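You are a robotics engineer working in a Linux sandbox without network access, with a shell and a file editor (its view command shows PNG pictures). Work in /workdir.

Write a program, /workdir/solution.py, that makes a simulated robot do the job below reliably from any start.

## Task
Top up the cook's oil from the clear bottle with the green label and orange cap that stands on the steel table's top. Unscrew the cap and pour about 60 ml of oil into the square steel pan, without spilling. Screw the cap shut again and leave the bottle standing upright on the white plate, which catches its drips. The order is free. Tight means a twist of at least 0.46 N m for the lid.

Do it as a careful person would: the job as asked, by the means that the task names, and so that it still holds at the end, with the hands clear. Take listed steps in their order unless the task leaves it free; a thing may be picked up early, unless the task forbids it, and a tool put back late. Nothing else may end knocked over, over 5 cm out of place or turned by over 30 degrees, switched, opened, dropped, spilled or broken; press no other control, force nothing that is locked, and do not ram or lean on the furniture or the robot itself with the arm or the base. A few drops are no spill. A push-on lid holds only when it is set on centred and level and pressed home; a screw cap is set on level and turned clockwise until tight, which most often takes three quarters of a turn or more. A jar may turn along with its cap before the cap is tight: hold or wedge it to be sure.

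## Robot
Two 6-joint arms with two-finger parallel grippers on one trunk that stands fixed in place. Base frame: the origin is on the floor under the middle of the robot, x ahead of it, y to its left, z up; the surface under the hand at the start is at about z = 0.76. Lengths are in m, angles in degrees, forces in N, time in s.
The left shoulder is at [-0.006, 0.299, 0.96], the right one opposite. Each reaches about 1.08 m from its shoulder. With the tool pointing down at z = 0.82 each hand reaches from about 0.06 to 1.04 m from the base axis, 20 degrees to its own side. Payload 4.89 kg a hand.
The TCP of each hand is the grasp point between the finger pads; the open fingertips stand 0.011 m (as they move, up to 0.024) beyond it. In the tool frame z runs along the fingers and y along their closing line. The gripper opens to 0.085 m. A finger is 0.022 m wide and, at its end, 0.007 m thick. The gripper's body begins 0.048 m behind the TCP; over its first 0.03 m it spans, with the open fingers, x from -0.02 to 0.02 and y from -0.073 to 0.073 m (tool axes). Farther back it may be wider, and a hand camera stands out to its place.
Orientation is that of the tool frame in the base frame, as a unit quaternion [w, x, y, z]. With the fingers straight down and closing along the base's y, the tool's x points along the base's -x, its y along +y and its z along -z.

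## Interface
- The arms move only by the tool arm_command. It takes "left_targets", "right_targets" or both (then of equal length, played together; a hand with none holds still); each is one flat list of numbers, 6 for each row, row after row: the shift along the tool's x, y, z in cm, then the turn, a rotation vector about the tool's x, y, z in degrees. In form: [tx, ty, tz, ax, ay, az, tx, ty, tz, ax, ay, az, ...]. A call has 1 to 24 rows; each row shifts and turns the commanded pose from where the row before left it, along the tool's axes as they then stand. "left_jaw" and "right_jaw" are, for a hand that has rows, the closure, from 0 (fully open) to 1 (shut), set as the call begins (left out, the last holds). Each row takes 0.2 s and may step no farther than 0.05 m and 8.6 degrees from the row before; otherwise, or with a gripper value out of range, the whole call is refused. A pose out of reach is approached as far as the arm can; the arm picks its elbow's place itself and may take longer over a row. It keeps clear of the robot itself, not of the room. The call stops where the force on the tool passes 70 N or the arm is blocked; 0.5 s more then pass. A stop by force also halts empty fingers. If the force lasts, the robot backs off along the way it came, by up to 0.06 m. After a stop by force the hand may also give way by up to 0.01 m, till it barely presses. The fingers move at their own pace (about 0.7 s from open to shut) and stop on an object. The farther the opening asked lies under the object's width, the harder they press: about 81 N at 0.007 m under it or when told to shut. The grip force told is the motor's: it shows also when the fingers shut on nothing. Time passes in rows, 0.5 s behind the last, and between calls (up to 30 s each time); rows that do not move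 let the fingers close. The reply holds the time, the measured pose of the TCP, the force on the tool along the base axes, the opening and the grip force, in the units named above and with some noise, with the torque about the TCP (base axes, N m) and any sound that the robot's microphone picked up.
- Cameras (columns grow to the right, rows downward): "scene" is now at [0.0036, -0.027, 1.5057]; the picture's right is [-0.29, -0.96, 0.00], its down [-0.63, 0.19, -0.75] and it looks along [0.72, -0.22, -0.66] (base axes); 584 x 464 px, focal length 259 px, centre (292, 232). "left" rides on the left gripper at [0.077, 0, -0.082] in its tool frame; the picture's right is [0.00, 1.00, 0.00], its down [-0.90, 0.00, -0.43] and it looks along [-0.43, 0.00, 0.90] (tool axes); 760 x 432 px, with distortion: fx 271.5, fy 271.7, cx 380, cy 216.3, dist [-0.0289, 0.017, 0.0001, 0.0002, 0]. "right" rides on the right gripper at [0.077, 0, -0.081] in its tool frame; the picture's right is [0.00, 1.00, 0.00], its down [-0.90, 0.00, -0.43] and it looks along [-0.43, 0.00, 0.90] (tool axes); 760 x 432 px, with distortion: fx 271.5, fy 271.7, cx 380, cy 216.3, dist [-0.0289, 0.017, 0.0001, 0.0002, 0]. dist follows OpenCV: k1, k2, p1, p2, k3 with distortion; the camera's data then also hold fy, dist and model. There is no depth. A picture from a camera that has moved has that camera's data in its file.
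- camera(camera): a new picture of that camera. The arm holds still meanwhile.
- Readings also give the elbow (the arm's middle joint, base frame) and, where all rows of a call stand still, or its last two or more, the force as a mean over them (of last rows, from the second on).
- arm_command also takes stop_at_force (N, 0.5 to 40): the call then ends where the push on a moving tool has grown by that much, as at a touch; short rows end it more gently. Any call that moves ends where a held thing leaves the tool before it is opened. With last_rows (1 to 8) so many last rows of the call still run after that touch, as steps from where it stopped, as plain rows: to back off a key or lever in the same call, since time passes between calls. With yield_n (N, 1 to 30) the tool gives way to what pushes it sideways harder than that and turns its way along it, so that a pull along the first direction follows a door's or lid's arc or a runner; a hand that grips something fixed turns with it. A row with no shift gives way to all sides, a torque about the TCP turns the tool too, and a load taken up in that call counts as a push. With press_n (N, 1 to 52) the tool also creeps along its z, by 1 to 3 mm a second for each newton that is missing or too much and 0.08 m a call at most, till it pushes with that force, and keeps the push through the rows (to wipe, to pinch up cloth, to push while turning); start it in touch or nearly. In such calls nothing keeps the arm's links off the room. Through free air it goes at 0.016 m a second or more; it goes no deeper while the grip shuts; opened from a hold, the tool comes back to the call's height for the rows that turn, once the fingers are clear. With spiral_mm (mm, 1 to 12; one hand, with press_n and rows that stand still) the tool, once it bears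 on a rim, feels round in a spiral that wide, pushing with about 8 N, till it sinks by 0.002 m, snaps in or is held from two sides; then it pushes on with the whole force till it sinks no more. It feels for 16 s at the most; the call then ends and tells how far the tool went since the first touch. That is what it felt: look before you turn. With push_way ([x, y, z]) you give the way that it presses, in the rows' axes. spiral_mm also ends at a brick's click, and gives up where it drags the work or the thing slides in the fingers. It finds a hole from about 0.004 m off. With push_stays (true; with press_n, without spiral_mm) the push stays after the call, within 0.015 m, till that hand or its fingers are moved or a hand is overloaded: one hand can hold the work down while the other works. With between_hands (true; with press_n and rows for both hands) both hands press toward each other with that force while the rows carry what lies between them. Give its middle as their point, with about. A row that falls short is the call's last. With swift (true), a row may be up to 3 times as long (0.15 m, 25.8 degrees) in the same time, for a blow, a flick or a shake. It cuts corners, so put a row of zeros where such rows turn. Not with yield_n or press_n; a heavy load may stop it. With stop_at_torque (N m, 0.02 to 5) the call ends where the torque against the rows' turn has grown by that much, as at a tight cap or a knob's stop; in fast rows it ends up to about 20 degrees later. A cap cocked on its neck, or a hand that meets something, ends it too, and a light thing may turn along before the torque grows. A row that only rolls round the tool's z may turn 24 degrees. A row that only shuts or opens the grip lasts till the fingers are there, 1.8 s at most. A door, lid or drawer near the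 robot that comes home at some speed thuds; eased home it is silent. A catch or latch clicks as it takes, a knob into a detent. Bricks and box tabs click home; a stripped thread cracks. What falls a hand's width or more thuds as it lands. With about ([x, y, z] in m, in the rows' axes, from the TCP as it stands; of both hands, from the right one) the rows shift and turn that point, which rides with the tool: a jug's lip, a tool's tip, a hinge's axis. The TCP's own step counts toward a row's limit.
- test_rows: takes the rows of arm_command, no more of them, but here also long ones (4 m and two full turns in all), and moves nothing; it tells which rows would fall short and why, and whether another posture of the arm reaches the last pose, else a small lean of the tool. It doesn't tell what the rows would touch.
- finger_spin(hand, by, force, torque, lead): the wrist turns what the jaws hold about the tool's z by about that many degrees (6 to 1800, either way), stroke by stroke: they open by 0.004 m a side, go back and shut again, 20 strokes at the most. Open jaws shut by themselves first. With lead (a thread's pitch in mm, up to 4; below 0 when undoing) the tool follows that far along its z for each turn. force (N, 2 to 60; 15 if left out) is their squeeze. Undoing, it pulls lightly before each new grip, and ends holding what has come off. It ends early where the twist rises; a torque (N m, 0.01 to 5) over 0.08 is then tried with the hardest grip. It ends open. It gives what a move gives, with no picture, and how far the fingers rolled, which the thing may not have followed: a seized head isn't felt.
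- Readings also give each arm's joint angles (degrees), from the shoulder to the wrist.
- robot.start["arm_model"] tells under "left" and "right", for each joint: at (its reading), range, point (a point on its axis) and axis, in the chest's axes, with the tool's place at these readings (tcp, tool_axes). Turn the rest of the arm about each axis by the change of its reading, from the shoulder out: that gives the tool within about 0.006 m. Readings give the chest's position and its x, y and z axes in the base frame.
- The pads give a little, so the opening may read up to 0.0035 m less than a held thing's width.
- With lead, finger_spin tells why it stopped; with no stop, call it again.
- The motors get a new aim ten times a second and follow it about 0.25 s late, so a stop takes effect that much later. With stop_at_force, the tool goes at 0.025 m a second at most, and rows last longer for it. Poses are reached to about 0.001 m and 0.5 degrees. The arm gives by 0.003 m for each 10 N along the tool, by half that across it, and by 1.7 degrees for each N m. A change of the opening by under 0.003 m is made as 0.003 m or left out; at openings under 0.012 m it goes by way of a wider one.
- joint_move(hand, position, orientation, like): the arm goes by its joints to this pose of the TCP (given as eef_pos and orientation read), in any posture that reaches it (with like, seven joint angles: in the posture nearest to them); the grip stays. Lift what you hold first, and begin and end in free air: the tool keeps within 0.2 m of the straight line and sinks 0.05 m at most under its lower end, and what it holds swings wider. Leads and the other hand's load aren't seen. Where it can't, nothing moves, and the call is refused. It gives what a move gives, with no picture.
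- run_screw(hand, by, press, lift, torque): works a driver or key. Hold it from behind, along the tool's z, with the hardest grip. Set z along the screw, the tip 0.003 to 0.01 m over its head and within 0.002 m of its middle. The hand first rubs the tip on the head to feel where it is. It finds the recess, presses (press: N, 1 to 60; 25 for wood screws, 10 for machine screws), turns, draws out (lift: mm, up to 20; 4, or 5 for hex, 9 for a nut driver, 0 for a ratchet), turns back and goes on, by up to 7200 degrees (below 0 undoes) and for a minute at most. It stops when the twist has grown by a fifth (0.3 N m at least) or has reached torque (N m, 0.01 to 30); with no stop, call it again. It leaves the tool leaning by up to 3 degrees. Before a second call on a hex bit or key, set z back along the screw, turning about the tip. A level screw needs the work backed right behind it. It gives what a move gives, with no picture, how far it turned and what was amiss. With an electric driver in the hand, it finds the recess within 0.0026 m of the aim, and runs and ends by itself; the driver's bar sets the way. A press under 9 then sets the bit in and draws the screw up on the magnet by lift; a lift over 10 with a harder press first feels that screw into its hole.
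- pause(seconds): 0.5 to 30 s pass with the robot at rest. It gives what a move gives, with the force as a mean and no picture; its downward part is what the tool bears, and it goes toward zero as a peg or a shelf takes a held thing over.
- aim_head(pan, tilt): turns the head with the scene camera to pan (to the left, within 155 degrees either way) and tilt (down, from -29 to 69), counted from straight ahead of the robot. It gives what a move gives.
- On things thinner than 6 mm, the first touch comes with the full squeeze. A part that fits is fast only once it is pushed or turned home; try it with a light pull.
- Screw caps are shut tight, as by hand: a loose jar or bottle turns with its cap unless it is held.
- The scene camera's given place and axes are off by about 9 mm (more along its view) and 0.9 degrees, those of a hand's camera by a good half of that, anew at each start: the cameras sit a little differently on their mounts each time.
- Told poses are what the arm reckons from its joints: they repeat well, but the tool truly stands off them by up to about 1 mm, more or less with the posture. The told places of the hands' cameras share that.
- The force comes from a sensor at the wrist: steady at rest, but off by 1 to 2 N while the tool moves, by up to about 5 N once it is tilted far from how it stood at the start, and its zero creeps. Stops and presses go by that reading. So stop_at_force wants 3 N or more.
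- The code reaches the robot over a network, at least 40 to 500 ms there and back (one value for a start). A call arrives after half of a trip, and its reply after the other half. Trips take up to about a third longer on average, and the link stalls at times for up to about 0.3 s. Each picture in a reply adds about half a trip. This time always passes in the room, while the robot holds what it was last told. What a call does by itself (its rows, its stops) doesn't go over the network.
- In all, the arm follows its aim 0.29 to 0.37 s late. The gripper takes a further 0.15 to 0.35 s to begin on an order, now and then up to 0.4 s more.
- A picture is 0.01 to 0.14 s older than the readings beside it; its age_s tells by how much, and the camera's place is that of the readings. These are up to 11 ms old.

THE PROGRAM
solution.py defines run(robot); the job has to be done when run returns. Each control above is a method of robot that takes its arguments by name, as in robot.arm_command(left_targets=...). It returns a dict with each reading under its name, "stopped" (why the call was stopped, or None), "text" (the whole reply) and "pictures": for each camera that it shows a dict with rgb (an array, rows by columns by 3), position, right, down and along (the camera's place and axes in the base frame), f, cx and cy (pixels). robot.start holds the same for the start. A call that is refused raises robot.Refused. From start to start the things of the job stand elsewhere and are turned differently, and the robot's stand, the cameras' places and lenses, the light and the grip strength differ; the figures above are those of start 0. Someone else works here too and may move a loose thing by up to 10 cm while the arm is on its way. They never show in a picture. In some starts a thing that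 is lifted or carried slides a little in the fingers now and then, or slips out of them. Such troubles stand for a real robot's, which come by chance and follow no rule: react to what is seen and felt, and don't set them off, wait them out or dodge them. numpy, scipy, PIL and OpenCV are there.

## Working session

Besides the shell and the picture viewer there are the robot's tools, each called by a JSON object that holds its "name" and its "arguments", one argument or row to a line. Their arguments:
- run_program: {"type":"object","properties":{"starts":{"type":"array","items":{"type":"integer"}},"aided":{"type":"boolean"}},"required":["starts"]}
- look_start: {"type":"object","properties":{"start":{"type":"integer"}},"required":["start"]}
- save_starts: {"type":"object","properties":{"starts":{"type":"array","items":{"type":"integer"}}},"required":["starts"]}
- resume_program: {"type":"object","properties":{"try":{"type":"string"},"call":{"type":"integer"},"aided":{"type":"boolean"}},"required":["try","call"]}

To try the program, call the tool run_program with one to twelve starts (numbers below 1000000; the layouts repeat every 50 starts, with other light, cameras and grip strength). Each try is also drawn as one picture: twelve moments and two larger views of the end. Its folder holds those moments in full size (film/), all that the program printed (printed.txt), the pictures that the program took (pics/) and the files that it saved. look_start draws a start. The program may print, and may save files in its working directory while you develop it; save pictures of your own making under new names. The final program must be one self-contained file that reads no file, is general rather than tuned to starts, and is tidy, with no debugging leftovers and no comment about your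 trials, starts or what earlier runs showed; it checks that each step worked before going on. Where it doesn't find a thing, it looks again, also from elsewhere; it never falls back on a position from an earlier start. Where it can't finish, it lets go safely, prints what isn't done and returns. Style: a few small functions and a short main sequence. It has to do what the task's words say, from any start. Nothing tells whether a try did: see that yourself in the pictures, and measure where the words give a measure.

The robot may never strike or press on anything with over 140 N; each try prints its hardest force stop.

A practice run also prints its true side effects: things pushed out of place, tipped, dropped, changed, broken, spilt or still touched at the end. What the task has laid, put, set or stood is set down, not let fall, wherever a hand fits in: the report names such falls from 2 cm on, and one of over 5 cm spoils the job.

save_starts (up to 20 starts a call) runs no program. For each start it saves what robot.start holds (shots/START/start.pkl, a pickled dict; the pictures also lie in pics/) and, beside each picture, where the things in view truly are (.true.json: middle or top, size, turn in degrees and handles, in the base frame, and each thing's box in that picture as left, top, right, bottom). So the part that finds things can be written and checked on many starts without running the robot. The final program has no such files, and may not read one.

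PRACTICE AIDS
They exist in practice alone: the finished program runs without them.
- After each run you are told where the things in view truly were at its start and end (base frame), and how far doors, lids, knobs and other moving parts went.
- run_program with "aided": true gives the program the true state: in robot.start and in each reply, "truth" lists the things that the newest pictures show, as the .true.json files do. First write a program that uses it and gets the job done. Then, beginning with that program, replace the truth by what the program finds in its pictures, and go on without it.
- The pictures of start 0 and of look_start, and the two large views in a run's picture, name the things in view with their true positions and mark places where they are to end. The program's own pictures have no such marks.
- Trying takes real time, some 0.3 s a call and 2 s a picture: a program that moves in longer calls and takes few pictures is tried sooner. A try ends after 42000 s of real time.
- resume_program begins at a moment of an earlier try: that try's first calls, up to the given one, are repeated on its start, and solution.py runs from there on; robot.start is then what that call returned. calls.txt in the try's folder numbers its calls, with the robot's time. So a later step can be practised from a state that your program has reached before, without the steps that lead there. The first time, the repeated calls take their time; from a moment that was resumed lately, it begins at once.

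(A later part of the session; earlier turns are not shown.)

{"name": "run_program", "arguments": {
  "starts": [40,41,42,43,44,45,46,47,48,49],
  "aided": false
}}

```text
start 40: the program ran to its end; ended at 425 s after 222 calls; force stops 0; side effects: none; picture: runs/029_start40/film.png
truly, at the start (base frame, m): vegetable oil bottle middle [0.943, -0.2, 0.896], turned 14.0 degrees; square steel pan middle [0.79, 0.076, 0.81], turned -124.0 degrees; used plate middle [0.677, -0.228, 0.77], turned 9.0 degrees; egg middle [0.454, 0.162, 0.856], turned 1.0 degrees; egg middle [0.483, 0.221, 0.84], turned -20.0 degrees; egg middle [0.474, 0.143, 0.82], turned -7.0 degrees; egg middle [0.449, 0.188, 0.817], turned 36.0 degrees; egg middle [0.449, 0.24, 0.823], turned -55.0 degrees
truly, at the end (base frame, m): vegetable oil bottle middle [0.681, -0.229, 0.903], turned 3.0 degrees; square steel pan middle [0.79, 0.076, 0.81], turned -124.0 degrees; used plate middle [0.677, -0.228, 0.77], turned 9.0 degrees; lid middle [0.681, -0.229, 1.034], turned 81.0 degrees; egg middle [0.454, 0.162, 0.856], turned 1.0 degrees; egg middle [0.483, 0.221, 0.84], turned -20.0 degrees; egg middle [0.472, 0.283, 0.826], turned 90.0 degrees; egg middle [0.56, 0.32, 0.838], turned -33.0 degrees; egg middle [0.508, 0.309, 0.827], turned 163.0 degrees; egg middle [0.449, 0.24, 0.823], turned -55.0 degrees; egg middle [0.515, 0.259, 0.82], turned -18.0 degrees
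Poured about 63 ml.
Done.

start 41: the program ran to its end; ended at 411 s after 218 calls; force stops 0; side effects: none; picture: runs/029_start41/film.png
truly, at the start (base frame, m): vegetable oil bottle middle [0.938, -0.072, 0.896], turned 172.0 degrees; square steel pan middle [0.84, 0.176, 0.81], turned -124.0 degrees; used plate middle [0.775, -0.135, 0.77], turned -85.0 degrees; egg middle [0.504, 0.262, 0.856], turned 1.0 degrees; egg middle [0.533, 0.321, 0.84], turned -20.0 degrees; egg middle [0.524, 0.243, 0.82], turned -7.0 degrees; egg middle [0.499, 0.288, 0.817], turned 36.0 degrees; egg middle [0.562, 0.294, 0.82], turned 135.0 degrees; egg middle [0.499, 0.34, 0.823], turned -55.0 degrees; egg middle [0.565, 0.359, 0.82], turned -18.0 degrees; steel basin middle [0.604, 0.311, 0.822], turned -90.0 degrees; egg middle [0.522, 0.383, 0.826], turned 90.0 degrees; egg middle [0.552, 0.231, 0.785], turned -166.0 degrees; egg middle [0.531, 0.278, 0.785], turned 104.0 degrees; egg middle [0.559, 0.409, 0.827], turned 163.0 degrees; egg middle [0.579, 0.273, 0.785], turned 149.0 degrees
truly, at the end (base frame, m): vegetable oil bottle middle [0.777, -0.133, 0.903], turned -155.0 degrees; square steel pan middle [0.84, 0.176, 0.81], turned -124.0 degrees; used plate middle [0.775, -0.135, 0.77], turned -85.0 degrees; egg middle [0.504, 0.262, 0.856], turned 1.0 degrees; egg middle [0.533, 0.321, 0.84], turned -20.0 degrees; lid middle [0.777, -0.133, 1.034], turned -114.0 degrees; egg middle [0.499, 0.34, 0.823], turned -55.0 degrees; egg middle [0.499, 0.288, 0.817], turned 36.0 degrees; egg middle [0.522, 0.383, 0.826], turned 90.0 degrees
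Poured about 61 ml.
Done.

start 42: the program ran to its end; ended at 315 s after 256 calls; force stops 0; side effects: none; picture: runs/029_start42/film.png
truly, at the start (base frame, m): vegetable oil bottle middle [1.023, -0.014, 0.896], turned -86.0 degrees; square steel pan middle [0.84, 0.076, 0.81], turned -124.0 degrees; used plate middle [0.727, -0.24, 0.77], turned -131.0 degrees; egg middle [0.504, 0.162, 0.856], turned 1.0 degrees; egg middle [0.533, 0.221, 0.84], turned -20.0 degrees; egg middle [0.499, 0.188, 0.817], turned 36.0 degrees; egg middle [0.499, 0.24, 0.823], turned -55.0 degrees; egg middle [0.524, 0.143, 0.82], turned -7.0 degrees
truly, at the end (base frame, m): vegetable oil bottle middle [0.728, -0.24, 0.903], turned -68.0 degrees; square steel pan middle [0.84, 0.076, 0.81], turned -124.0 degrees; used plate middle [0.727, -0.24, 0.77], turned -131.0 degrees; lid middle [0.728, -0.24, 1.034], turned -19.0 degrees; egg middle [0.504, 0.162, 0.856], turned 1.0 degrees; egg middle [0.533, 0.22, 0.84], turned -20.0 degrees; egg middle [0.522, 0.283, 0.826], turned 90.0 degrees; egg middle [0.499, 0.24, 0.823], turned -55.0 degrees; egg middle [0.558, 0.309, 0.827], turned 163.0 degrees
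Poured about 63 ml.
Done.

start 43: the program ran to its end; ended at 458 s after 262 calls; force stops 0; side effects: none; picture: runs/029_start43/film.png
truly, at the start (base frame, m): vegetable oil bottle middle [0.913, 0.113, 0.896], turned -148.0 degrees; square steel pan middle [0.69, 0.176, 0.81], turned -124.0 degrees; used plate middle [0.578, -0.18, 0.77], turned 47.0 degrees; egg middle [0.354, 0.262, 0.856], turned 1.0 degrees; egg middle [0.383, 0.321, 0.84], turned -20.0 degrees; egg middle [0.374, 0.243, 0.82], turned -7.0 degrees; egg middle [0.412, 0.294, 0.82], turned 135.0 degrees; egg middle [0.349, 0.288, 0.817], turned 36.0 degrees; steel basin middle [0.453, 0.311, 0.822], turned -90.0 degrees
truly, at the end (base frame, m): vegetable oil bottle middle [0.581, -0.18, 0.903], turned -151.0 degrees; square steel pan middle [0.69, 0.176, 0.81], turned -124.0 degrees; used plate middle [0.578, -0.18, 0.77], turned 47.0 degrees; lid middle [0.581, -0.18, 1.034], turned -109.0 degrees; egg middle [0.354, 0.262, 0.856], turned 1.0 degrees; egg middle [0.383, 0.321, 0.84], turned -20.0 degrees; egg middle [0.46, 0.42, 0.838], turned -32.0 degrees; egg middle [0.412, 0.294, 0.82], turned 135.0 degrees; egg middle [0.415, 0.359, 0.82], turned -18.0 degrees; egg middle [0.46, 0.379, 0.822], turned 93.0 degrees; steel basin middle [0.453, 0.311, 0.822], turned -90.0 degrees; egg middle [0.372, 0.383, 0.826], turned 90.0 degrees; egg middle [0.408, 0.409, 0.827], turned 163.0 degrees; egg middle [0.374, 0.243, 0.82], turned -7.0 degrees
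Poured about 65 ml.
Done.

start 44: the program ran to its end; ended at 456 s after 238 calls; force stops 0; side effects: none; picture: runs/029_start44/film.png
truly, at the start (base frame, m): vegetable oil bottle middle [0.849, -0.145, 0.896], turned 98.0 degrees; square steel pan middle [0.79, 0.076, 0.81], turned -124.0 degrees; used plate middle [0.663, -0.347, 0.77], turned -19.0 degrees; egg middle [0.454, 0.162, 0.856], turned 1.0 degrees
truly, at the end (base frame, m): vegetable oil bottle middle [0.66, -0.348, 0.903], turned 112.0 degrees; square steel pan middle [0.79, 0.076, 0.81], turned -124.0 degrees; used plate middle [0.663, -0.347, 0.77], turned -19.0 degrees; lid middle [0.66, -0.348, 1.034], turned -98.0 degrees; egg middle [0.454, 0.162, 0.856], turned 1.0 degrees; egg middle [0.483, 0.221, 0.84], turned -20.0 degrees; egg middle [0.472, 0.283, 0.826], turned 90.0 degrees; egg middle [0.56, 0.32, 0.838], turned -32.0 degrees; egg middle [0.508, 0.309, 0.827], turned 163.0 degrees; egg middle [0.449, 0.24, 0.823], turned -55.0 degrees; egg middle [0.515, 0.259, 0.82], turned -18.0 degrees
Poured about 63 ml.
Done.

start 45: the program ran to its end; ended at 373 s after 242 calls; force stops 0; side effects: none; picture: runs/029_start45/film.png
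truly, at the start (base frame, m): vegetable oil bottle middle [0.928, 0.144, 0.896], turned -12.0 degrees; square steel pan middle [0.64, 0.226, 0.81], turned -124.0 degrees; used plate middle [0.512, -0.234, 0.77], turned -39.0 degrees; egg middle [0.304, 0.312, 0.856], turned 1.0 degrees
truly, at the end (base frame, m): vegetable oil bottle middle [0.515, -0.229, 0.903], turned -64.0 degrees; square steel pan middle [0.64, 0.226, 0.81], turned -124.0 degrees; used plate middle [0.512, -0.234, 0.77], turned -39.0 degrees; lid middle [0.515, -0.229, 1.034], turned 15.0 degrees; egg middle [0.304, 0.312, 0.856], turned 1.0 degrees; egg middle [0.333, 0.371, 0.84], turned -20.0 degrees
Poured about 60 ml.
Done.

start 46: the program ran to its end; ended at 338 s after 236 calls; force stops 0; side effects: none; picture: runs/029_start46/film.png
truly, at the start (base frame, m): vegetable oil bottle middle [0.957, -0.102, 0.896], turned -179.0 degrees; square steel pan middle [0.79, 0.176, 0.81], turned -124.0 degrees; used plate middle [0.678, -0.325, 0.77], turned -101.0 degrees; egg middle [0.454, 0.262, 0.856], turned 1.0 degrees; egg middle [0.483, 0.321, 0.84], turned -20.0 degrees; egg middle [0.474, 0.243, 0.82], turned -7.0 degrees; egg middle [0.512, 0.294, 0.82], turned 135.0 degrees; egg middle [0.449, 0.288, 0.817], turned 36.0 degrees; steel basin middle [0.554, 0.311, 0.822], turned -90.0 degrees; egg middle [0.449, 0.34, 0.823], turned -55.0 degrees; egg middle [0.515, 0.359, 0.82], turned -18.0 degrees; egg middle [0.502, 0.231, 0.785], turned -166.0 degrees; egg middle [0.472, 0.383, 0.826], turned 90.0 degrees; egg middle [0.549, 0.231, 0.785], turned 173.0 degrees; egg middle [0.561, 0.379, 0.822], turned 93.0 degrees; egg middle [0.529, 0.273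, 0.785], turned 149.0 degrees
truly, at the end (base frame, m): vegetable oil bottle middle [0.68, -0.329, 0.903], turned -160.0 degrees; square steel pan middle [0.79, 0.176, 0.81], turned -124.0 degrees; used plate middle [0.678, -0.325, 0.77], turned -101.0 degrees; lid middle [0.68, -0.329, 1.034], turned -120.0 degrees; egg middle [0.454, 0.262, 0.856], turned 1.0 degrees; egg middle [0.483, 0.321, 0.84], turned -20.0 degrees; egg middle [0.449, 0.34, 0.823], turned -55.0 degrees; egg middle [0.472, 0.383, 0.826], turned 90.0 degrees; egg middle [0.449, 0.288, 0.817], turned 36.0 degrees; egg middle [0.512, 0.294, 0.82], turned 135.0 degrees; egg middle [0.474, 0.243, 0.82], turned -7.0 degrees; egg middle [0.515, 0.359, 0.82], turned -18.0 degrees
Poured about 58 ml.
Done.

start 47: the program ran to its end; ended at 371 s after 237 calls; force stops 0; side effects: none; picture: runs/029_start47/film.png
truly, at the start (base frame, m): vegetable oil bottle middle [0.947, 0.132, 0.896], turned -148.0 degrees; square steel pan middle [0.69, 0.176, 0.81], turned -124.0 degrees; used plate middle [0.596, -0.199, 0.77], turned 174.0 degrees; egg middle [0.354, 0.262, 0.856], turned 1.0 degrees; egg middle [0.383, 0.321, 0.84], turned -20.0 degrees; egg middle [0.412, 0.294, 0.82], turned 135.0 degrees; egg middle [0.46, 0.42, 0.838], turned -32.0 degrees; steel basin middle [0.453, 0.311, 0.822], turned -90.0 degrees; egg middle [0.46, 0.379, 0.822], turned 93.0 degrees; egg middle [0.415, 0.359, 0.82], turned -18.0 degrees; egg middle [0.506, 0.406, 0.823], turned 155.0 degrees; egg middle [0.374, 0.243, 0.82], turned -7.0 degrees; egg middle [0.408, 0.409, 0.827], turned 163.0 degrees; egg middle [0.372, 0.383, 0.826], turned 90.0 degrees; egg middle [0.349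, 0.34, 0.823], turned -55.0 degrees; egg middle [0.349, 0.288, 0.817], turned 36.0 degrees
truly, at the end (base frame, m): vegetable oil bottle middle [0.6, -0.199, 0.903], turned -151.0 degrees; square steel pan middle [0.69, 0.176, 0.81], turned -124.0 degrees; used plate middle [0.596, -0.199, 0.77], turned 174.0 degrees; lid middle [0.6, -0.199, 1.034], turned -112.0 degrees; egg middle [0.354, 0.262, 0.856], turned 1.0 degrees; egg middle [0.383, 0.321, 0.84], turned -20.0 degrees; egg middle [0.46, 0.42, 0.838], turned -32.0 degrees; egg middle [0.412, 0.294, 0.82], turned 135.0 degrees; egg middle [0.415, 0.359, 0.82], turned -18.0 degrees; egg middle [0.46, 0.379, 0.822], turned 93.0 degrees; steel basin middle [0.453, 0.311, 0.822], turned -90.0 degrees; egg middle [0.372, 0.383, 0.826], turned 90.0 degrees; egg middle [0.408, 0.409, 0.827], turned 163.0 degrees
Poured about 58 ml.
Done.

start 48: the program ran to its end; ended at 351 s after 235 calls; force stops 0; side effects: none; picture: runs/029_start48/film.png
truly, at the start (base frame, m): vegetable oil bottle middle [0.94, -0.046, 0.896], turned -87.0 degrees; square steel pan middle [0.79, 0.126, 0.81], turned -124.0 degrees; used plate middle [0.691, -0.234, 0.77], turned -156.0 degrees; egg middle [0.454, 0.212, 0.856], turned 1.0 degrees; egg middle [0.483, 0.271, 0.84], turned -20.0 degrees; egg middle [0.474, 0.193, 0.82], turned -7.0 degrees; egg middle [0.512, 0.244, 0.82], turned 135.0 degrees; egg middle [0.449, 0.238, 0.817], turned 36.0 degrees; steel basin middle [0.554, 0.261, 0.822], turned -90.0 degrees; egg middle [0.515, 0.309, 0.82], turned -18.0 degrees; egg middle [0.449, 0.29, 0.823], turned -55.0 degrees; egg middle [0.561, 0.329, 0.822], turned 93.0 degrees; egg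 middle [0.472, 0.333, 0.826], turned 90.0 degrees; egg middle [0.56, 0.37, 0.838], turned -32.0 degrees; egg middle [0.549, 0.181, 0.785], turned 173.0 degrees; egg middle [0.502, 0.181, 0.785], turned -166.0 degrees
truly, at the end (base frame, m): vegetable oil bottle middle [0.694, -0.229, 0.903], turned -62.0 degrees; square steel pan middle [0.79, 0.126, 0.81], turned -124.0 degrees; used plate middle [0.691, -0.234, 0.77], turned -156.0 degrees; lid middle [0.694, -0.229, 1.034], turned -33.0 degrees; egg middle [0.454, 0.212, 0.856], turned 1.0 degrees; egg middle [0.483, 0.271, 0.84], turned -20.0 degrees; egg middle [0.472, 0.333, 0.826], turned 90.0 degrees; egg middle [0.449, 0.29, 0.823], turned -55.0 degrees; egg middle [0.509, 0.359, 0.827], turned 163.0 degrees; egg middle [0.56, 0.37, 0.838], turned -32.0 degrees; egg middle [0.515, 0.309, 0.82], turned -18.0 degrees; egg middle [0.449, 0.238, 0.817], turned 36.0 degrees; egg middle [0.512, 0.244, 0.82], turned 135.0 degrees
Poured about 58 ml.
Done.

start 49: the program ran to its end; ended at 355 s after 237 calls; force stops 0; side effects: none; picture: runs/029_start49/film.png
truly, at the start (base frame, m): vegetable oil bottle middle [0.945, 0.11, 0.896], turned -114.0 degrees; square steel pan middle [0.69, 0.176, 0.81], turned -124.0 degrees; used plate middle [0.564, -0.18, 0.77], turned -91.0 degrees; egg middle [0.354, 0.262, 0.856], turned 1.0 degrees; egg middle [0.383, 0.321, 0.84], turned -20.0 degrees; egg middle [0.46, 0.42, 0.838], turned -32.0 degrees; egg middle [0.412, 0.294, 0.82], turned 135.0 degrees; steel basin middle [0.454, 0.311, 0.822], turned -90.0 degrees; egg middle [0.461, 0.379, 0.822], turned 93.0 degrees; egg middle [0.415, 0.359, 0.82], turned -18.0 degrees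; egg middle [0.506, 0.406, 0.823], turned 155.0 degrees; egg middle [0.374, 0.243, 0.82], turned -7.0 degrees; egg middle [0.409, 0.409, 0.827], turned 163.0 degrees; egg middle [0.372, 0.383, 0.826], turned 90.0 degrees; egg middle [0.349, 0.34, 0.823], turned -55.0 degrees; egg middle [0.349, 0.288, 0.817], turned 36.0 degrees
truly, at the end (base frame, m): vegetable oil bottle middle [0.565, -0.182, 0.903], turned -151.0 degrees; square steel pan middle [0.69, 0.176, 0.81], turned -124.0 degrees; used plate middle [0.564, -0.18, 0.77], turned -91.0 degrees; lid middle [0.565, -0.182, 1.034], turned -86.0 degrees; egg middle [0.354, 0.262, 0.856], turned 1.0 degrees; egg middle [0.383, 0.321, 0.84], turned -20.0 degrees; egg middle [0.46, 0.42, 0.838], turned -32.0 degrees; egg middle [0.412, 0.294, 0.82], turned 135.0 degrees; egg middle [0.415, 0.359, 0.82], turned -18.0 degrees; egg middle [0.461, 0.379, 0.822], turned 93.0 degrees; steel basin middle [0.454, 0.311, 0.822], turned -90.0 degrees
Poured about 64 ml.
Done.
```

```bash
cd /workdir && ls runs/029_start40 runs/029_start40/film && for s in 40 41 42 43 44 45 46 47 48 49; do echo "== $s"; cat runs/029_start$s/printed.txt; done; tail -40 runs/029_start40/calls.txt | cut -c1-220
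```

```text
runs/029_start40:
calls.txt
film
film.png
pics
printed.txt
solution.py

runs/029_start40/film:
00_0s.png
01_21s.png
02_45s.png
03_71s.png
04_89s.png
05_114s.png
06_138s.png
07_196s.png
08_230s.png
09_285s.png
10_338s.png
11_425s.png
== 40
Poured about 63 ml.
Done.
== 41
Poured about 61 ml.
Done.
== 42
Poured about 63 ml.
Done.
== 43
Poured about 65 ml.
Done.
== 44
Poured about 63 ml.
Done.
== 45
Poured about 60 ml.
Done.
== 46
Poured about 58 ml.
Done.
== 47
Poured about 58 ml.
Done.
== 48
Poured about 58 ml.
Done.
== 49
Poured about 64 ml.
Done.
183 319.0 s arm_command
184 322.6 s arm_command
185 323.9 s arm_command
186 328.7 s arm_command
187 330.1 s arm_command
188 330.6 s camera
189 332.1 s arm_command
190 332.6 s camera
191 334.8 s arm_command
192 337.9 s arm_command
193 339.2 s arm_command
194 358.8 s finger_spin
195 361.0 s arm_command
196 363.0 s arm_command
197 365.3 s arm_command
198 367.8 s arm_command
199 369.4 s arm_command
200 373.1 s arm_command
201 376.0 s arm_command
202 380.8 s joint_move
203 382.7 s arm_command
204 383.2 s camera
205 386.8 s arm_command
206 387.3 s camera
207 389.9 s arm_command
208 390.4 s camera
209 392.4 s arm_command
210 395.7 s arm_command
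211 398.4 s arm_command
212 400.7 s arm_command
213 405.0 s arm_command
214 409.1 s arm_command
215 412.6 s arm_command
216 413.9 s arm_command
217 417.2 s arm_command
218 419.3 s arm_command
219 419.8 s camera
220 420.7 s camera
221 422.6 s arm_command
222 425.2 s arm_command
```

View /workdir/runs/029_start40/film.png

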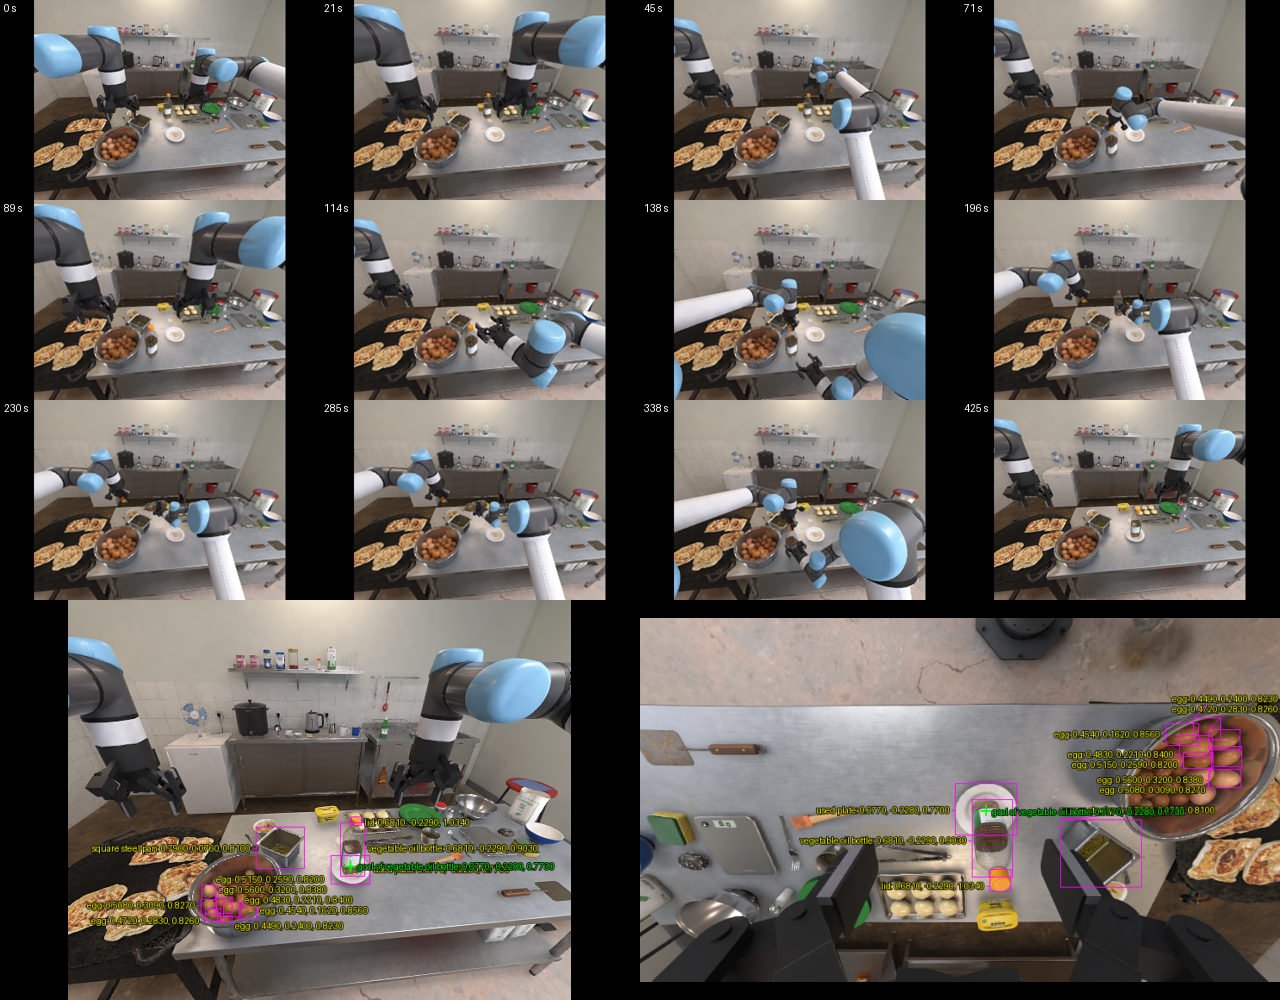

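```bash
cd /workdir && sed -n 420,760p solution.py
```

```text
    FLIPPED = np.array([0, 40, 0, 100, 50, -85, 0.0])   # joint angles with the wrist over a level hand

    def __init__(self, rig, name):
        self.rig, self.name, self.side = rig, name, 1 if name == "left" else -1
        model, chest = rig.now["arm_model"][name], np.array(rig.now["chest position"])
        self.home, self.limits = np.array(model["at"]), np.array(model["range"])
        self.points, self.axes = np.array(model["point"]) + chest, np.array(model["axis"])
        self.tip, self.tip_axes = np.array(model["tcp"]) + chest, np.array(model["tool_axes"]).T
        self.base = self.points[0, :2]
        view, (tip, axes) = View(rig.now["pictures"][name]), self.pose()
        self.eye, self.eye_axes = (view.position - tip) @ axes, view.axes @ axes

    def read(self, what):
        return np.array(self.rig.now[f"{self.name}_{what}"])

    def pose(self):
        return self.read("eef_pos"), Rotation.from_quat(np.roll(self.read("orientation"), -1)).as_matrix()

    def holds(self):
        return self.read("gripper_width") > 0.025 and self.read("grip_force") > 10

    def look(self):
        view, (tip, axes) = self.rig.look(self.name), self.pose()
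        view.position, view.axes = tip + axes @ self.eye, self.eye_axes @ axes.T
        return view

    def calibrate(self):
        """Correct the camera's place on the hand by the outline of the open fingers."""
        views = []
        for x, pitch in ((0.5, 90), (0.55, 110), (0.4, 70), (0.35, 100), (0.6, 100), (0.45, 115)):
            self.go(at((x, 0.25 * self.side), 0.5), tool(0, pitch))
            views.append(self.look())
            if len(views) >= 3:
                shift, score = fit_pads(views, *self.pose(), self.read("gripper_width"))
                if score > 0.6:
                    break
        self.eye = self.eye - shift @ self.pose()[1]

    def bearing(self, place):
        return np.degrees(np.arctan2(*(place[:2] - self.base)[::-1]))

    def solve(self, position, axes, joints):
        """Joint angles near the given ones for that pose, with room to spare; or None."""
        for _ in range(40):
            turns = Rotation.from_rotvec(self.axes * np.radians(joints - self.home)[:, None]).as_matrix()
            spin, shift, points, ways = np.eye(3), np.zeros(3), [], []
            for point, axis, turn in zip(self.points, self.axes, turns):
                points.append(spin @ point + shift)
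                ways.append(spin @ axis)
                spin, shift = spin @ turn, shift + spin @ (point - turn @ point)
            tip = spin @ self.tip + shift
            error = np.r_[position - tip, Rotation.from_matrix(axes @ (spin @ self.tip_axes).T).as_rotvec()]
            if np.abs(error).max() < 0.001:
                return joints if 14 < joints[3] < 150 and 20 < abs(joints[5]) < 160 else None
            jacobian = np.hstack([np.cross(ways, tip - points), ways]).T
            step = jacobian.T @ np.linalg.solve(jacobian @ jacobian.T + 1e-4 * np.eye(6), error)
            joints = np.clip(joints + np.degrees(step) * min(1, 0.4 / np.abs(step).max()), *self.limits.T)
        return None

    def reaches(self, positions, axes, flipped=False):
        return all(self.solve(p, axes, self.FLIPPED if flipped else self.home) is not None for p in positions)

    def play(self, rows, **options):
        """Play rows of shifts and turns; tell why they stopped short, if they did."""
        held = self.holds()
        reply = self.rig.call("arm_command", **{f"{self.name}_targets": np.ravel(rows).tolist()}, **options)
        if held and (not self.holds() or "left the tool" in (reply["stopped"] or "")):
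            raise Slipped(f"the {self.name} hand has lost its hold")
        return reply["stopped"]

    def follow(self, poses, step=0.04, turn=8.0, **options):
        """Go through the poses in straight lines; tell why it stopped short, if it did."""
        rows, (here, facing) = [], self.pose()
        for position, axes in poses:
            swing = Rotation.from_matrix(facing.T @ axes).as_rotvec()
            count = int(max(apart(position, here) / step, np.degrees(np.linalg.norm(swing)) / turn)) + 1
            for k in range(count):
                now = facing @ Rotation.from_rotvec(swing * k / count).as_matrix()
                rows.append(np.r_[now.T @ (position - here) * 100, np.degrees(swing)] / count)
            here, facing = position, axes
        for part in np.array_split(rows, (len(rows) + 23) // 24):
            if stopped := self.play(part, **options):
                return stopped
        return "it fell short" if apart(self.pose()[0], here) > 0.008 else None

    def travel(self, poses, **options):
        """Go through the poses, and insist on arriving."""
        if stopped := self.follow(poses, **options):
            raise Trouble(f"the {self.name} arm stopped: {stopped}")

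    def go(self, position, axes=None, **options):
        self.travel([(position, self.pose()[1] if axes is None else axes)], **options)

    def shift(self, by, **options):
        self.go(self.pose()[0] + by, **options)

    def feel(self, position, step=0.003, force=4):
        """Creep toward that place; tell whether something was touched on the way."""
        return bool(self.follow([(position, self.pose()[1])], step=step, stop_at_force=force))

    def touch_down(self, lowest):
        """Sink till a light press meets firm ground; return the height at which that was touched, or None."""
        x, y, _ = self.pose()[0]
        for _ in range(8):
            if not self.feel(np.array([x, y, lowest])):
                break
            touch, load = self.pose()[0], self.read("force")[2]
            self.go(touch - 0.003 * UP)
            if self.read("force")[2] > load + 3:
                return touch[2]
        return None

    def swing(self, position, axes, flipped):
        """Go by the joints, into the one or the other posture of the wrist."""
        like = self.FLIPPED if flipped else self.home
        joints = self.solve(position, axes, like)
        self.rig.call("joint_move", hand=self.name, position=position.tolist(),
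                      orientation=np.roll(Rotation.from_matrix(axes).as_quat(), 1).tolist(),
                      like=(like if joints is None else joints).tolist())

    def jaw(self, closure):
        """Set the fingers and return their opening."""
        self.rig.call("arm_command", **{f"{self.name}_targets": [0.0] * 18, f"{self.name}_jaw": closure})
        return self.read("gripper_width")

    def release(self, back=0.08):
        self.jaw(0.0)
        self.shift(-back * self.pose()[1][:, 2], step=0.02)

    def park(self):
        """Up and out of the other arm's way, fingers down."""
        (here, axes), place = self.pose(), at((0.45, 0.3 * self.side), 0.5)
        if here[2] < TABLE + 0.4:
            self.follow([(at(here[:2] + 0.04 * (self.base - here[:2]), 0.42), axes)])
        if self.read("joint angles")[5] < 0:
            self.swing(place, tool(0), flipped=False)
        elif apart(here, place) > 0.01:
            self.go(place, tool(0))


# ---------------------------------------------------------------- finding and planning

class Scene:
    """Where the things are and where the table is free."""

    LOOKOUTS = ((0.33, 0.17, 90), (0.42, 0.2, 75), (0.5, 0.2, 58), (0.42, 0.25, 110), (0.3, 0.35, 70), (0.65, 0.35, 70))

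    def __init__(self, rig):
        self.rig = rig
        self.survey([View(picture) for picture in rig.robot.start["pictures"].values()])

    def survey(self, views):
        """Add views from more and more places till all three things are found."""
        for x, y, pitch in self.LOOKOUTS:
            for arm in self.rig.arms:
                arm.go(at((x, y * arm.side), 0.51), tool(0, pitch))
                views.append(arm.look())
            if len(views) > 7:
                self.bottle, self.pan, self.plate = find_bottle(views), find(pan_score, views), find(plate_score, views)
                if not any(thing is None for thing in (self.bottle, self.pan, self.plate)):
                    self.clearance = clearance_map(views, self.bottle)
                    return
        raise Trouble("the bottle, the pan and the plate were not all found")

    def survey_anew(self):
        self.rig.park()
        self.survey([self.rig.look("scene"), self.rig.left.look(), self.rig.right.look()])

    def room(self, places):
        """The free radius round these places."""
        rows, columns = np.moveaxis(np.round((places - [MAP_X[0, 0], MAP_Y[0, 0]]) / CELL).astype(int), -1, 0)
        return self.clearance[np.clip(rows, 0, MAP_X.shape[0] - 1), np.clip(columns, 0, MAP_X.shape[1] - 1)]

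    def gap(self, places):
        """How far these places keep from the pan and the plate."""
        return np.minimum(apart(places, self.plate) - PLATE_RADIUS, apart(places, self.pan) - PAN_RADIUS - 0.03)

    def free_place(self):
        """The roomiest place a hand's length from the bottle."""
        places = self.bottle + 0.15 * rounded_box((2, 2), 1, 0, 24)[0]
        return places[np.minimum(self.room(places), self.gap(places)).argmax()]

    def floor(self, place):
        return PLATE_FLOOR if apart(place, self.plate) < 0.06 else 0.0

    def route(self, arm, start, goal):
        """A corner on the best way for the bottle, and how high to carry it."""
        corners = np.dstack([MAP_X, MAP_Y])[::5, ::5].reshape(-1, 1, 2)
        corners = corners[apart(corners[:, 0], arm.base) < max(apart(start, arm.base), apart(goal, arm.base), 0.7)]
        share = np.linspace(0, 1, 25)[:, None]
        ways = np.concatenate([start + share * (corners - start), corners + share * (goal - corners)], axis=1)
        steps = np.linalg.norm(np.gradient(ways, axis=1), axis=2)
        from_pan = apart(ways, self.pan) - PAN_RADIUS
        room = np.where(apart(ways, self.plate) < 0.12, 0.06, self.room(ways))
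        cost = steps * (1 + 100 * np.maximum(0.08 - room, 0) + 1000 * np.maximum(0.075 - from_pan, 0))
        best = cost.sum(axis=1).argmin()
        lift = 0.13 if from_pan[best].min() < 0.06 else 0.08 if room[best].min() < 0.05 else 0.045
        return corners[best, 0], lift


def watch(arm, scorer, place):
    """Bring the hand's camera to where it sees the thing at that place well; return where the thing is now."""
    lookouts = ((0.17, 0.42, 0, 70), (0.2, 0.5, 30, 62), (0.2, 0.5, -30, 62), (0.1, 0.45, 0, 80))
    for back, height, swing, pitch in lookouts:
        axes = tool(arm.bearing(place) + swing, pitch)
        arm.follow([(at(place - back * axes[:2, 2] / np.linalg.norm(axes[:2, 2]), height), axes)])
        if (found := find(scorer, [arm.look()], place, least=0.55)) is not None:
            return found
    raise Trouble("the pan or the plate was not found again")


def choose_work_spot(scene, holder, capper):
    """A free place between pan and plate that both hands reach, and the holder's heading there."""
    places = np.dstack([MAP_X, MAP_Y])[::4, ::4].reshape(-1, 2)
    from_middle = apart(places, (scene.pan + scene.plate) / 2)
    room = np.minimum(scene.room(places), scene.gap(places))
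    fit = (room > 0.06) & (from_middle < 0.35) & (apart(places, capper.base) < 0.78)
    cost = from_middle - 4 * np.minimum(room, 0.11)
    for spot in places[fit][np.argsort(cost[fit])]:
        if not capper.reaches([at(spot, CAP_HOLD + 0.12)], tool(capper.bearing(spot))):
            continue
        for heading in -holder.side * np.array([45, 60, 30, 75]):
            axes = tool(heading, 0, True)
            back = at(spot, BODY_HOLD) - 0.14 * axes[:, 2]
            if holder.reaches([at(spot, BODY_HOLD), back, back + 0.3 * UP], axes, flipped=True):
                return spot, heading
    raise Trouble("there is no free place that both hands reach")


# ---------------------------------------------------------------- carrying the bottle by its cap

def cap_grasp(arm, place, pitch):
    axes = tool(arm.bearing(place), pitch)
    return at(place, CAP_HOLD) - 0.008 * axes[2, 2] ** 2 * axes[:, 2], axes


def choose_carrier(rig, start, goal):
    """The arm that reaches the cap at both places with the steepest hand, and that pitch; or None."""
    arms = sorted(rig.arms, key=lambda arm: max(apart(start, arm.base), apart(goal, arm.base)))
    for pitch, arm in itertools.product((90, 70, 55, 40, 30, 20), arms):
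        grasps = [cap_grasp(arm, place, pitch) for place in (start, goal)]
        if all(arm.reaches([tip, tip + 0.08 * UP, tip - 0.1 * axes[:, 2]], axes) for tip, axes in grasps):
            return arm, pitch
    return None


def sight_cap(arm, scene, pitch):
    """Come near the cap, looking at it on the way; tell whether it is where it was expected, or None if unseen."""
    far, near = (0.1 + 0.08 * np.cos(np.radians(pitch)), 0.08 * (pitch < 60)), (0.075, max(0.14 - pitch / 390, 0))
    for back, over in (far, near):
        tip, axes = cap_grasp(arm, scene.bottle, pitch)
        arm.go(tip - back * axes[:, 2] + over * UP, axes)
        seen = cap_near(arm.look(), scene.bottle)
        if seen is None:
            return None
        moved, scene.bottle = apart(seen, scene.bottle), seen
        if moved > 0.02:
            return False
    return True


def grip_cap(arm, scene, pitch):
    """Close the hand on the cap; tell whether that worked."""
    sighted = sight_cap(arm, scene, pitch)
    if sighted:
        tip, axes = cap_grasp(arm, scene.bottle, pitch)
        arm.go(tip - 0.05 * axes[:, 2], axes, step=0.02)
        if not arm.feel(tip, step=0.005, force=5) and 0.031 < arm.jaw(1.0) < 0.041:
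            return True
        arm.release()
    elif sighted is None:
        arm.shift(-0.05 * arm.pose()[1][:, 2])
        scene.survey_anew()
    return False


def take_by_cap(rig, scene, goal):
    """Close a hand on the cap; return that arm and its pitch."""
    for _ in range(6):
        if (choice := choose_carrier(rig, scene.bottle, goal)) is None:
            scene.survey_anew()
            continue
        arm, pitch = choice
        (rig.left if arm is rig.right else rig.right).park()
        if grip_cap(arm, scene, pitch):
            return arm, pitch
    raise Trouble("the cap could not be reached and grasped")


def set_down(arm, height):
    """Lower the bottle till it is borne; tell whether that was with the hand at the expected height."""
    if (touch := arm.touch_down(height - 0.015)) is None:
        raise Trouble("nothing bears the bottle")
    return abs(touch - height) < 0.003


def carry(rig, scene, goal):
    """Stand the bottle at the goal, or back where it was if the ground there feels wrong; tell which."""
    arm, pitch = take_by_cap(rig, scene, goal)
    corner, lift = scene.route(arm, scene.bottle, goal)
    way = [(tip + lift * UP, axes) for tip, axes in (cap_grasp(arm, p, pitch) for p in (scene.bottle, corner, goal))]
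    height, arrived = arm.pose()[0][2], False
    try:
        arm.go(*way[0], step=0.015)
        arm.travel(way[1:], step=0.02, turn=4)
        arrived = set_down(arm, height + scene.floor(goal) - scene.floor(scene.bottle))
        if not arrived:
            arm.go(*way[-1], step=0.015)
            arm.travel(way[-2::-1], step=0.02, turn=4)
            set_down(arm, height)
    except Slipped:
        if arm.holds():
            set_down(arm, height)
    arm.release()
    return arrived


def bring_to_work(rig, scene, holder, capper):
    """Stand the bottle on a free place that both hands reach; return it and the holder's heading there."""
    for _ in range(5):
        spot, heading = choose_work_spot(scene, holder, capper)
        arrived = carry(rig, scene, spot)
        scene.survey_anew()
        if arrived and apart(scene.bottle, spot) < 0.04 and scene.gap(spot) > 0.04:
            return spot, heading
    raise Trouble("the bottle could not be brought to a free place")


def stands_at(rig, place):
    """Whether a hand's camera shows the cap at its full height over that place."""
    caps = (cap_near(arm.look(), place) for arm in rig.arms)
    return any(cap is not None and apart(cap, place) < 0.025 for cap in caps)


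def stand_on_plate(rig, scene, arm):
    """Carry the bottle to the plate's middle, till the plate's floor is felt under it and it stays upright."""
    for _ in range(5):
        scene.plate = watch(arm, plate_score, scene.plate)
        if carry(rig, scene, scene.plate) and stands_at(rig, scene.plate):
            return
```

```bash
cd /workdir && sed -n 760,1044p solution.py
```

```text
            return
        scene.survey_anew()
    raise Trouble("the bottle does not stand on the plate")


# ---------------------------------------------------------------- holding the bottle, and its cap

def square_up(scene, holder, capper, heading):
    """The capper turns the bottle till its flat sides lie along the holder's heading."""
    tip, axes = capper.pose()[0], tool(heading, 0, True)
    for back in (0.14, 0.14, 0.12, 0.16, 0.14, 0.13):
        holder.go(at(scene.bottle, BODY_HOLD) - back * axes[:, 2], axes)
        turn = bottle_turn(holder.look(), scene.bottle)
        off = 15 if turn is None else (heading - turn + 45) % 90 - 45
        if abs(off) < 2.5:
            return
        capper.go(tip, about_up(off) @ capper.pose()[1], turn=4)
    raise Trouble("the bottle's flat sides were not found")


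def grip_body(holder):
    """Close on the thin bottle in one go, firmly but far from crushing it."""
    for closure in (0.21, 0.22, 0.23, 0.24):
        holder.jaw(closure)
        if holder.read("grip_force") > 18 and not holder.rig.now["stopped"]:
            return
        holder.jaw(0.0)
    raise Trouble("the bottle's body could not be grasped")


def take_again(holder):
    """Let the upright bottle stand free, and take it at the usual height."""
    if holder.holds():
        set_down(holder, TABLE + BODY_HOLD)
    holder.jaw(0.0)
    holder.go(at(holder.pose()[0], BODY_HOLD), step=0.005, stop_at_force=8)
    grip_body(holder)


def meet_at_bottle(rig, scene, holder, capper):
    """At a free place, bring the holder near the body and close the capper on the cap; return the holder's heading."""
    spot = None
    for _ in range(5):
        if spot is None or apart(scene.bottle, spot) > 0.04:
            spot, heading = bring_to_work(rig, scene, holder, capper)
        axes = tool(heading, 0, True)
        back = at(scene.bottle, BODY_HOLD) - 0.14 * axes[:, 2]
        rig.park()
        holder.swing(back + 0.3 * UP, axes, flipped=True)
        holder.go(back, step=0.025)
        if grip_cap(capper, scene, 90):
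            return heading
        rig.park()
    raise Trouble("the cap could not be grasped")


def hold_bottle(rig, scene, holder, capper):
    """End with the capper on the cap and the holder on the body's flat sides."""
    heading = meet_at_bottle(rig, scene, holder, capper)
    square_up(scene, holder, capper, heading)
    axes = tool(heading, 0, True)
    holder.go(at(scene.bottle, BODY_HOLD) - 0.07 * axes[:, 2], axes, step=0.02)
    holder.go(at(scene.bottle, BODY_HOLD), axes, step=0.005, stop_at_force=8)
    grip_body(holder)


def sight_ring(capper, tip, axes):
    """Where the neck's ring shows from a little over and beside the cap's seat."""
    for over, aside in ((0.05, 0.025), (0.07, 0.045), (0.04, 0.01), (0.06, 0.07)):
        capper.go(tip + over * UP - aside * axes[:, 0], axes, step=0.02)
        if (ring := find_ring(capper.look(), tip[:2])) is not None:
            return ring
    raise Trouble("the bottle's neck was not seen")


def unscrew(capper):
    """Take the cap off; return the hand's pose at which it came off, and where the neck shows from there."""
    for _ in range(3):
        reply = capper.rig.call("finger_spin", hand=capper.name, by=-720, force=40, torque=1.5, lead=-3)
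        if "come off" in (reply["stopped"] or "") and capper.holds():
            tip, axes = capper.pose()
            capper.shift(0.05 * UP, step=0.01)
            return tip, axes, sight_ring(capper, tip, axes)
    raise Trouble("the cap did not come off")


def tighten(capper):
    """Turn the seated cap; tell whether it ran down its thread and then got tight."""
    rolled = 0
    for _ in range(2):
        reply = capper.rig.call("finger_spin", hand=capper.name, by=900, force=30, torque=0.7, lead=3)
        rolled += reply["fingers rolled"]
        if reply["stopped"]:
            return "torque asked" in reply["stopped"] and rolled > 180
    return False


def screw_on(holder, capper, seat):
    """Set the cap on the neck and shut it; a bottle that has come to lean in the fingers is stood straight first."""
    for _ in range(3):
        tip, axes, ring = seat
        capper.go(tip + 0.07 * UP, axes)
        if apart(sight_ring(capper, tip, axes), ring) > 0.005:
            take_again(holder)
        tip = tip + np.r_[sight_ring(capper, tip, axes) - ring, 0]
        capper.travel([(tip + 0.04 * UP, axes), (tip + 0.02 * UP, axes)], step=0.02)
        if capper.touch_down(tip[2] - 0.02) is None:
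            continue
        if tighten(capper):
            return capper.release(0.07)
        seat = unscrew(capper)
    raise Trouble("the cap did not get tight")


# ---------------------------------------------------------------- pouring

class Meter:
    """Doses the oil in short dips, measuring between them what is left in the lying bottle."""

    FIRST_TILT, ML_PER_DEGREE = 72.0, 45.7

    def __init__(self, holder):
        self.holder, self.tilt, self.full, self.poured = holder, self.FIRST_TILT, None, 0.0

    def done(self):
        return self.poured > DOSE - 3

    def running_tilt(self, oil):
        """The tilt at which that many ml reach the lip."""
        return 102.5 - oil / self.ML_PER_DEGREE

    def roll(self, tilt, rests=0):
        count = int(abs(tilt - self.tilt) / 3) + 1
        self.holder.play(count * [0, 0, 0, 0, 0, self.holder.side * (tilt - self.tilt) / count] + rests * 6 * [0])
        self.tilt = tilt

    def read(self, tilt):
        """The ml seen in the bottle at that tilt, or None."""
        self.roll(tilt)
        return oil_volume(self.holder.look(), *self.holder.pose())

    def approach(self):
        """Lean on till the oil is near the lip; return roughly how much there is."""
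        for tilt in np.arange(self.FIRST_TILT, 95, 2):
            oil = self.read(tilt)
            if oil is not None and tilt > self.running_tilt(oil) - 3.5:
                return oil
            if oil is None and tilt > 81:
                break
        raise Trouble("the oil's level was not seen")

    def measure(self, most):
        """Update the ml poured, from tilts at which that many don't run yet."""
        readings = [self.read(self.running_tilt(most) - short) for short in np.linspace(1.2, 4.5, 8)]
        readings = sorted(oil for oil in readings if oil is not None)
        if len(readings) < 4:
            raise Trouble("the oil's level was not seen")
        oil = np.mean(readings[1:-1])
        self.full = self.full or oil
        self.poured = self.full - oil

    def dose(self, pan_stays):
        """Dip a little deeper each time, till the dose is out or the pan is moved."""
        self.tilt = self.FIRST_TILT
        self.measure(self.approach())
        tilt, steepest = self.running_tilt(self.full - DOSE) + np.array([-0.8, 1.2])
        while not self.done() and tilt < steepest and pan_stays():
            self.roll(tilt, rests=int(np.clip((DOSE - self.poured) / 2 - 2, 0, 7)))
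            self.measure(self.full - self.poured)
            tilt += max(0.4 * (DOSE - self.poured), 3) / self.ML_PER_DEGREE


def pour_pose(holder, pan, heading, tilt):
    """The hand's pose with the bottle leaning that far, its lip over the pan."""
    level = tool(heading, 0, True)
    lean = np.radians(tilt)
    lip = MOUTH_RADIUS * np.cos(lean) + (MOUTH - BODY_HOLD) * np.sin(lean)
    back = max(lip + 0.012, 0.2 - 0.04 * tilt / 60)
    return at(pan, POUR_HEIGHT) - back * holder.side * level[:, 1], level @ about_up(holder.side * tilt)


def way_to_pan(scene, holder):
    """The stages that take the held bottle from the table to the pan and lean it there, each a list of poses."""
    spot, level = holder.pose()
    for heading in -holder.side * np.array([30, 20, 45, 10, 60, 0]):
        upright, *leaning = (pour_pose(holder, scene.pan, heading, tilt) for tilt in (0, 30, 55, Meter.FIRST_TILT, 90))
        if all(holder.reaches([tip], axes, flipped=True) for tip, axes in (upright, leaning[-1])):
            corner, lift = scene.route(holder, spot[:2], upright[0][:2])
            return ([(at(spot, BODY_HOLD + lift), level)],
                    [(at(corner, BODY_HOLD + lift), level), (at(upright[0], BODY_HOLD + lift), upright[1]), upright],
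                    leaning[:-1])
    raise Trouble("the pan is out of reach")


def bear(holder, poses, tries=3):
    """Carry the open bottle through the poses; if it slips out while upright, take it up again."""
    for pose in poses:
        try:
            holder.go(*pose, step=0.015, turn=4)
        except Slipped:
            tip, axes = holder.pose()
            if axes[2, 0] < 0.99 or not tries:
                raise
            take_again(holder)
            bear(holder, [(tip, axes), pose], tries - 1)


def serve(scene, meter, capper):
    """Take the open bottle to the pan, pour for as long as both stay in place, and bring the bottle back."""
    def pan_stays():
        pan = find(pan_score, [capper.look()], scene.pan)
        return pan is not None and apart(pan, scene.pan) < 0.018

    holder, passed = meter.holder, []
    for stage in way_to_pan(scene, holder):
        bear(holder, stage)
        passed += stage
        if hold_height(holder.look(), *holder.pose()) is None or not pan_stays():
            break
    else:
        try:
            meter.dose(pan_stays)
        except Slipped:
            raise
        except Trouble as trouble:
            print("The pouring was broken off:", trouble)
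    bear(holder, passed[::-1])
    set_down(holder, TABLE + BODY_HOLD)


def pour(scene, holder, capper):
    """Pour while the capper watches the pan; return the ml poured."""
    meter = Meter(holder)
    for _ in range(5):
        scene.pan = watch(capper, pan_score, scene.pan)
        serve(scene, meter, capper)
        if meter.done():
            break
        take_again(holder)
    return meter.poured


# ---------------------------------------------------------------- the job

def let_go(rig, place_for_cap):
    """Lower what a hand still holds till it is borne, the loose cap at that place, and take the hands away."""
    for arm in sorted(rig.arms, key=lambda arm: arm.pose()[0][2]):
        with contextlib.suppress(Trouble, rig.robot.Refused):
            if arm.holds() and place_for_cap is not None and arm.read("gripper_width") < 0.05:
                arm.park()
                arm.go(at(place_for_cap, 0.42), tool(arm.bearing(place_for_cap)))
            if arm.holds():
                arm.touch_down(TABLE)
            if arm.read("gripper_width") < 0.08 or arm.pose()[0][2] < TABLE + 0.3:
                arm.release(0.12)
        with contextlib.suppress(Trouble, rig.robot.Refused):
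            arm.park()


def run(robot):
    rig, place_for_cap = Rig(robot), None
    undone = ["pouring the oil", "shutting the cap", "standing the bottle on the plate"]
    try:
        for arm in rig.arms:
            arm.calibrate()
        scene = Scene(rig)
        holder, capper = (rig.right, rig.left) if scene.plate[1] < scene.pan[1] else (rig.left, rig.right)
        hold_bottle(rig, scene, holder, capper)
        place_for_cap = scene.free_place()
        seat = unscrew(capper)
        poured = pour(scene, holder, capper)
        print(f"Poured about {poured:.0f} ml.")
        if abs(poured - DOSE) < 15:
            undone.remove("pouring the oil")
        screw_on(holder, capper, seat)
        place_for_cap = None
        undone.remove("shutting the cap")
        holder.release(0.14)
        rig.park()
        stand_on_plate(rig, scene, holder)
        undone.remove("standing the bottle on the plate")
    except (Trouble, robot.Refused) as trouble:
        print("Stopped:", trouble)
    let_go(rig, place_for_cap)
    print("Not done: " + ", ".join(undone) + "." if undone else "Done.")
```

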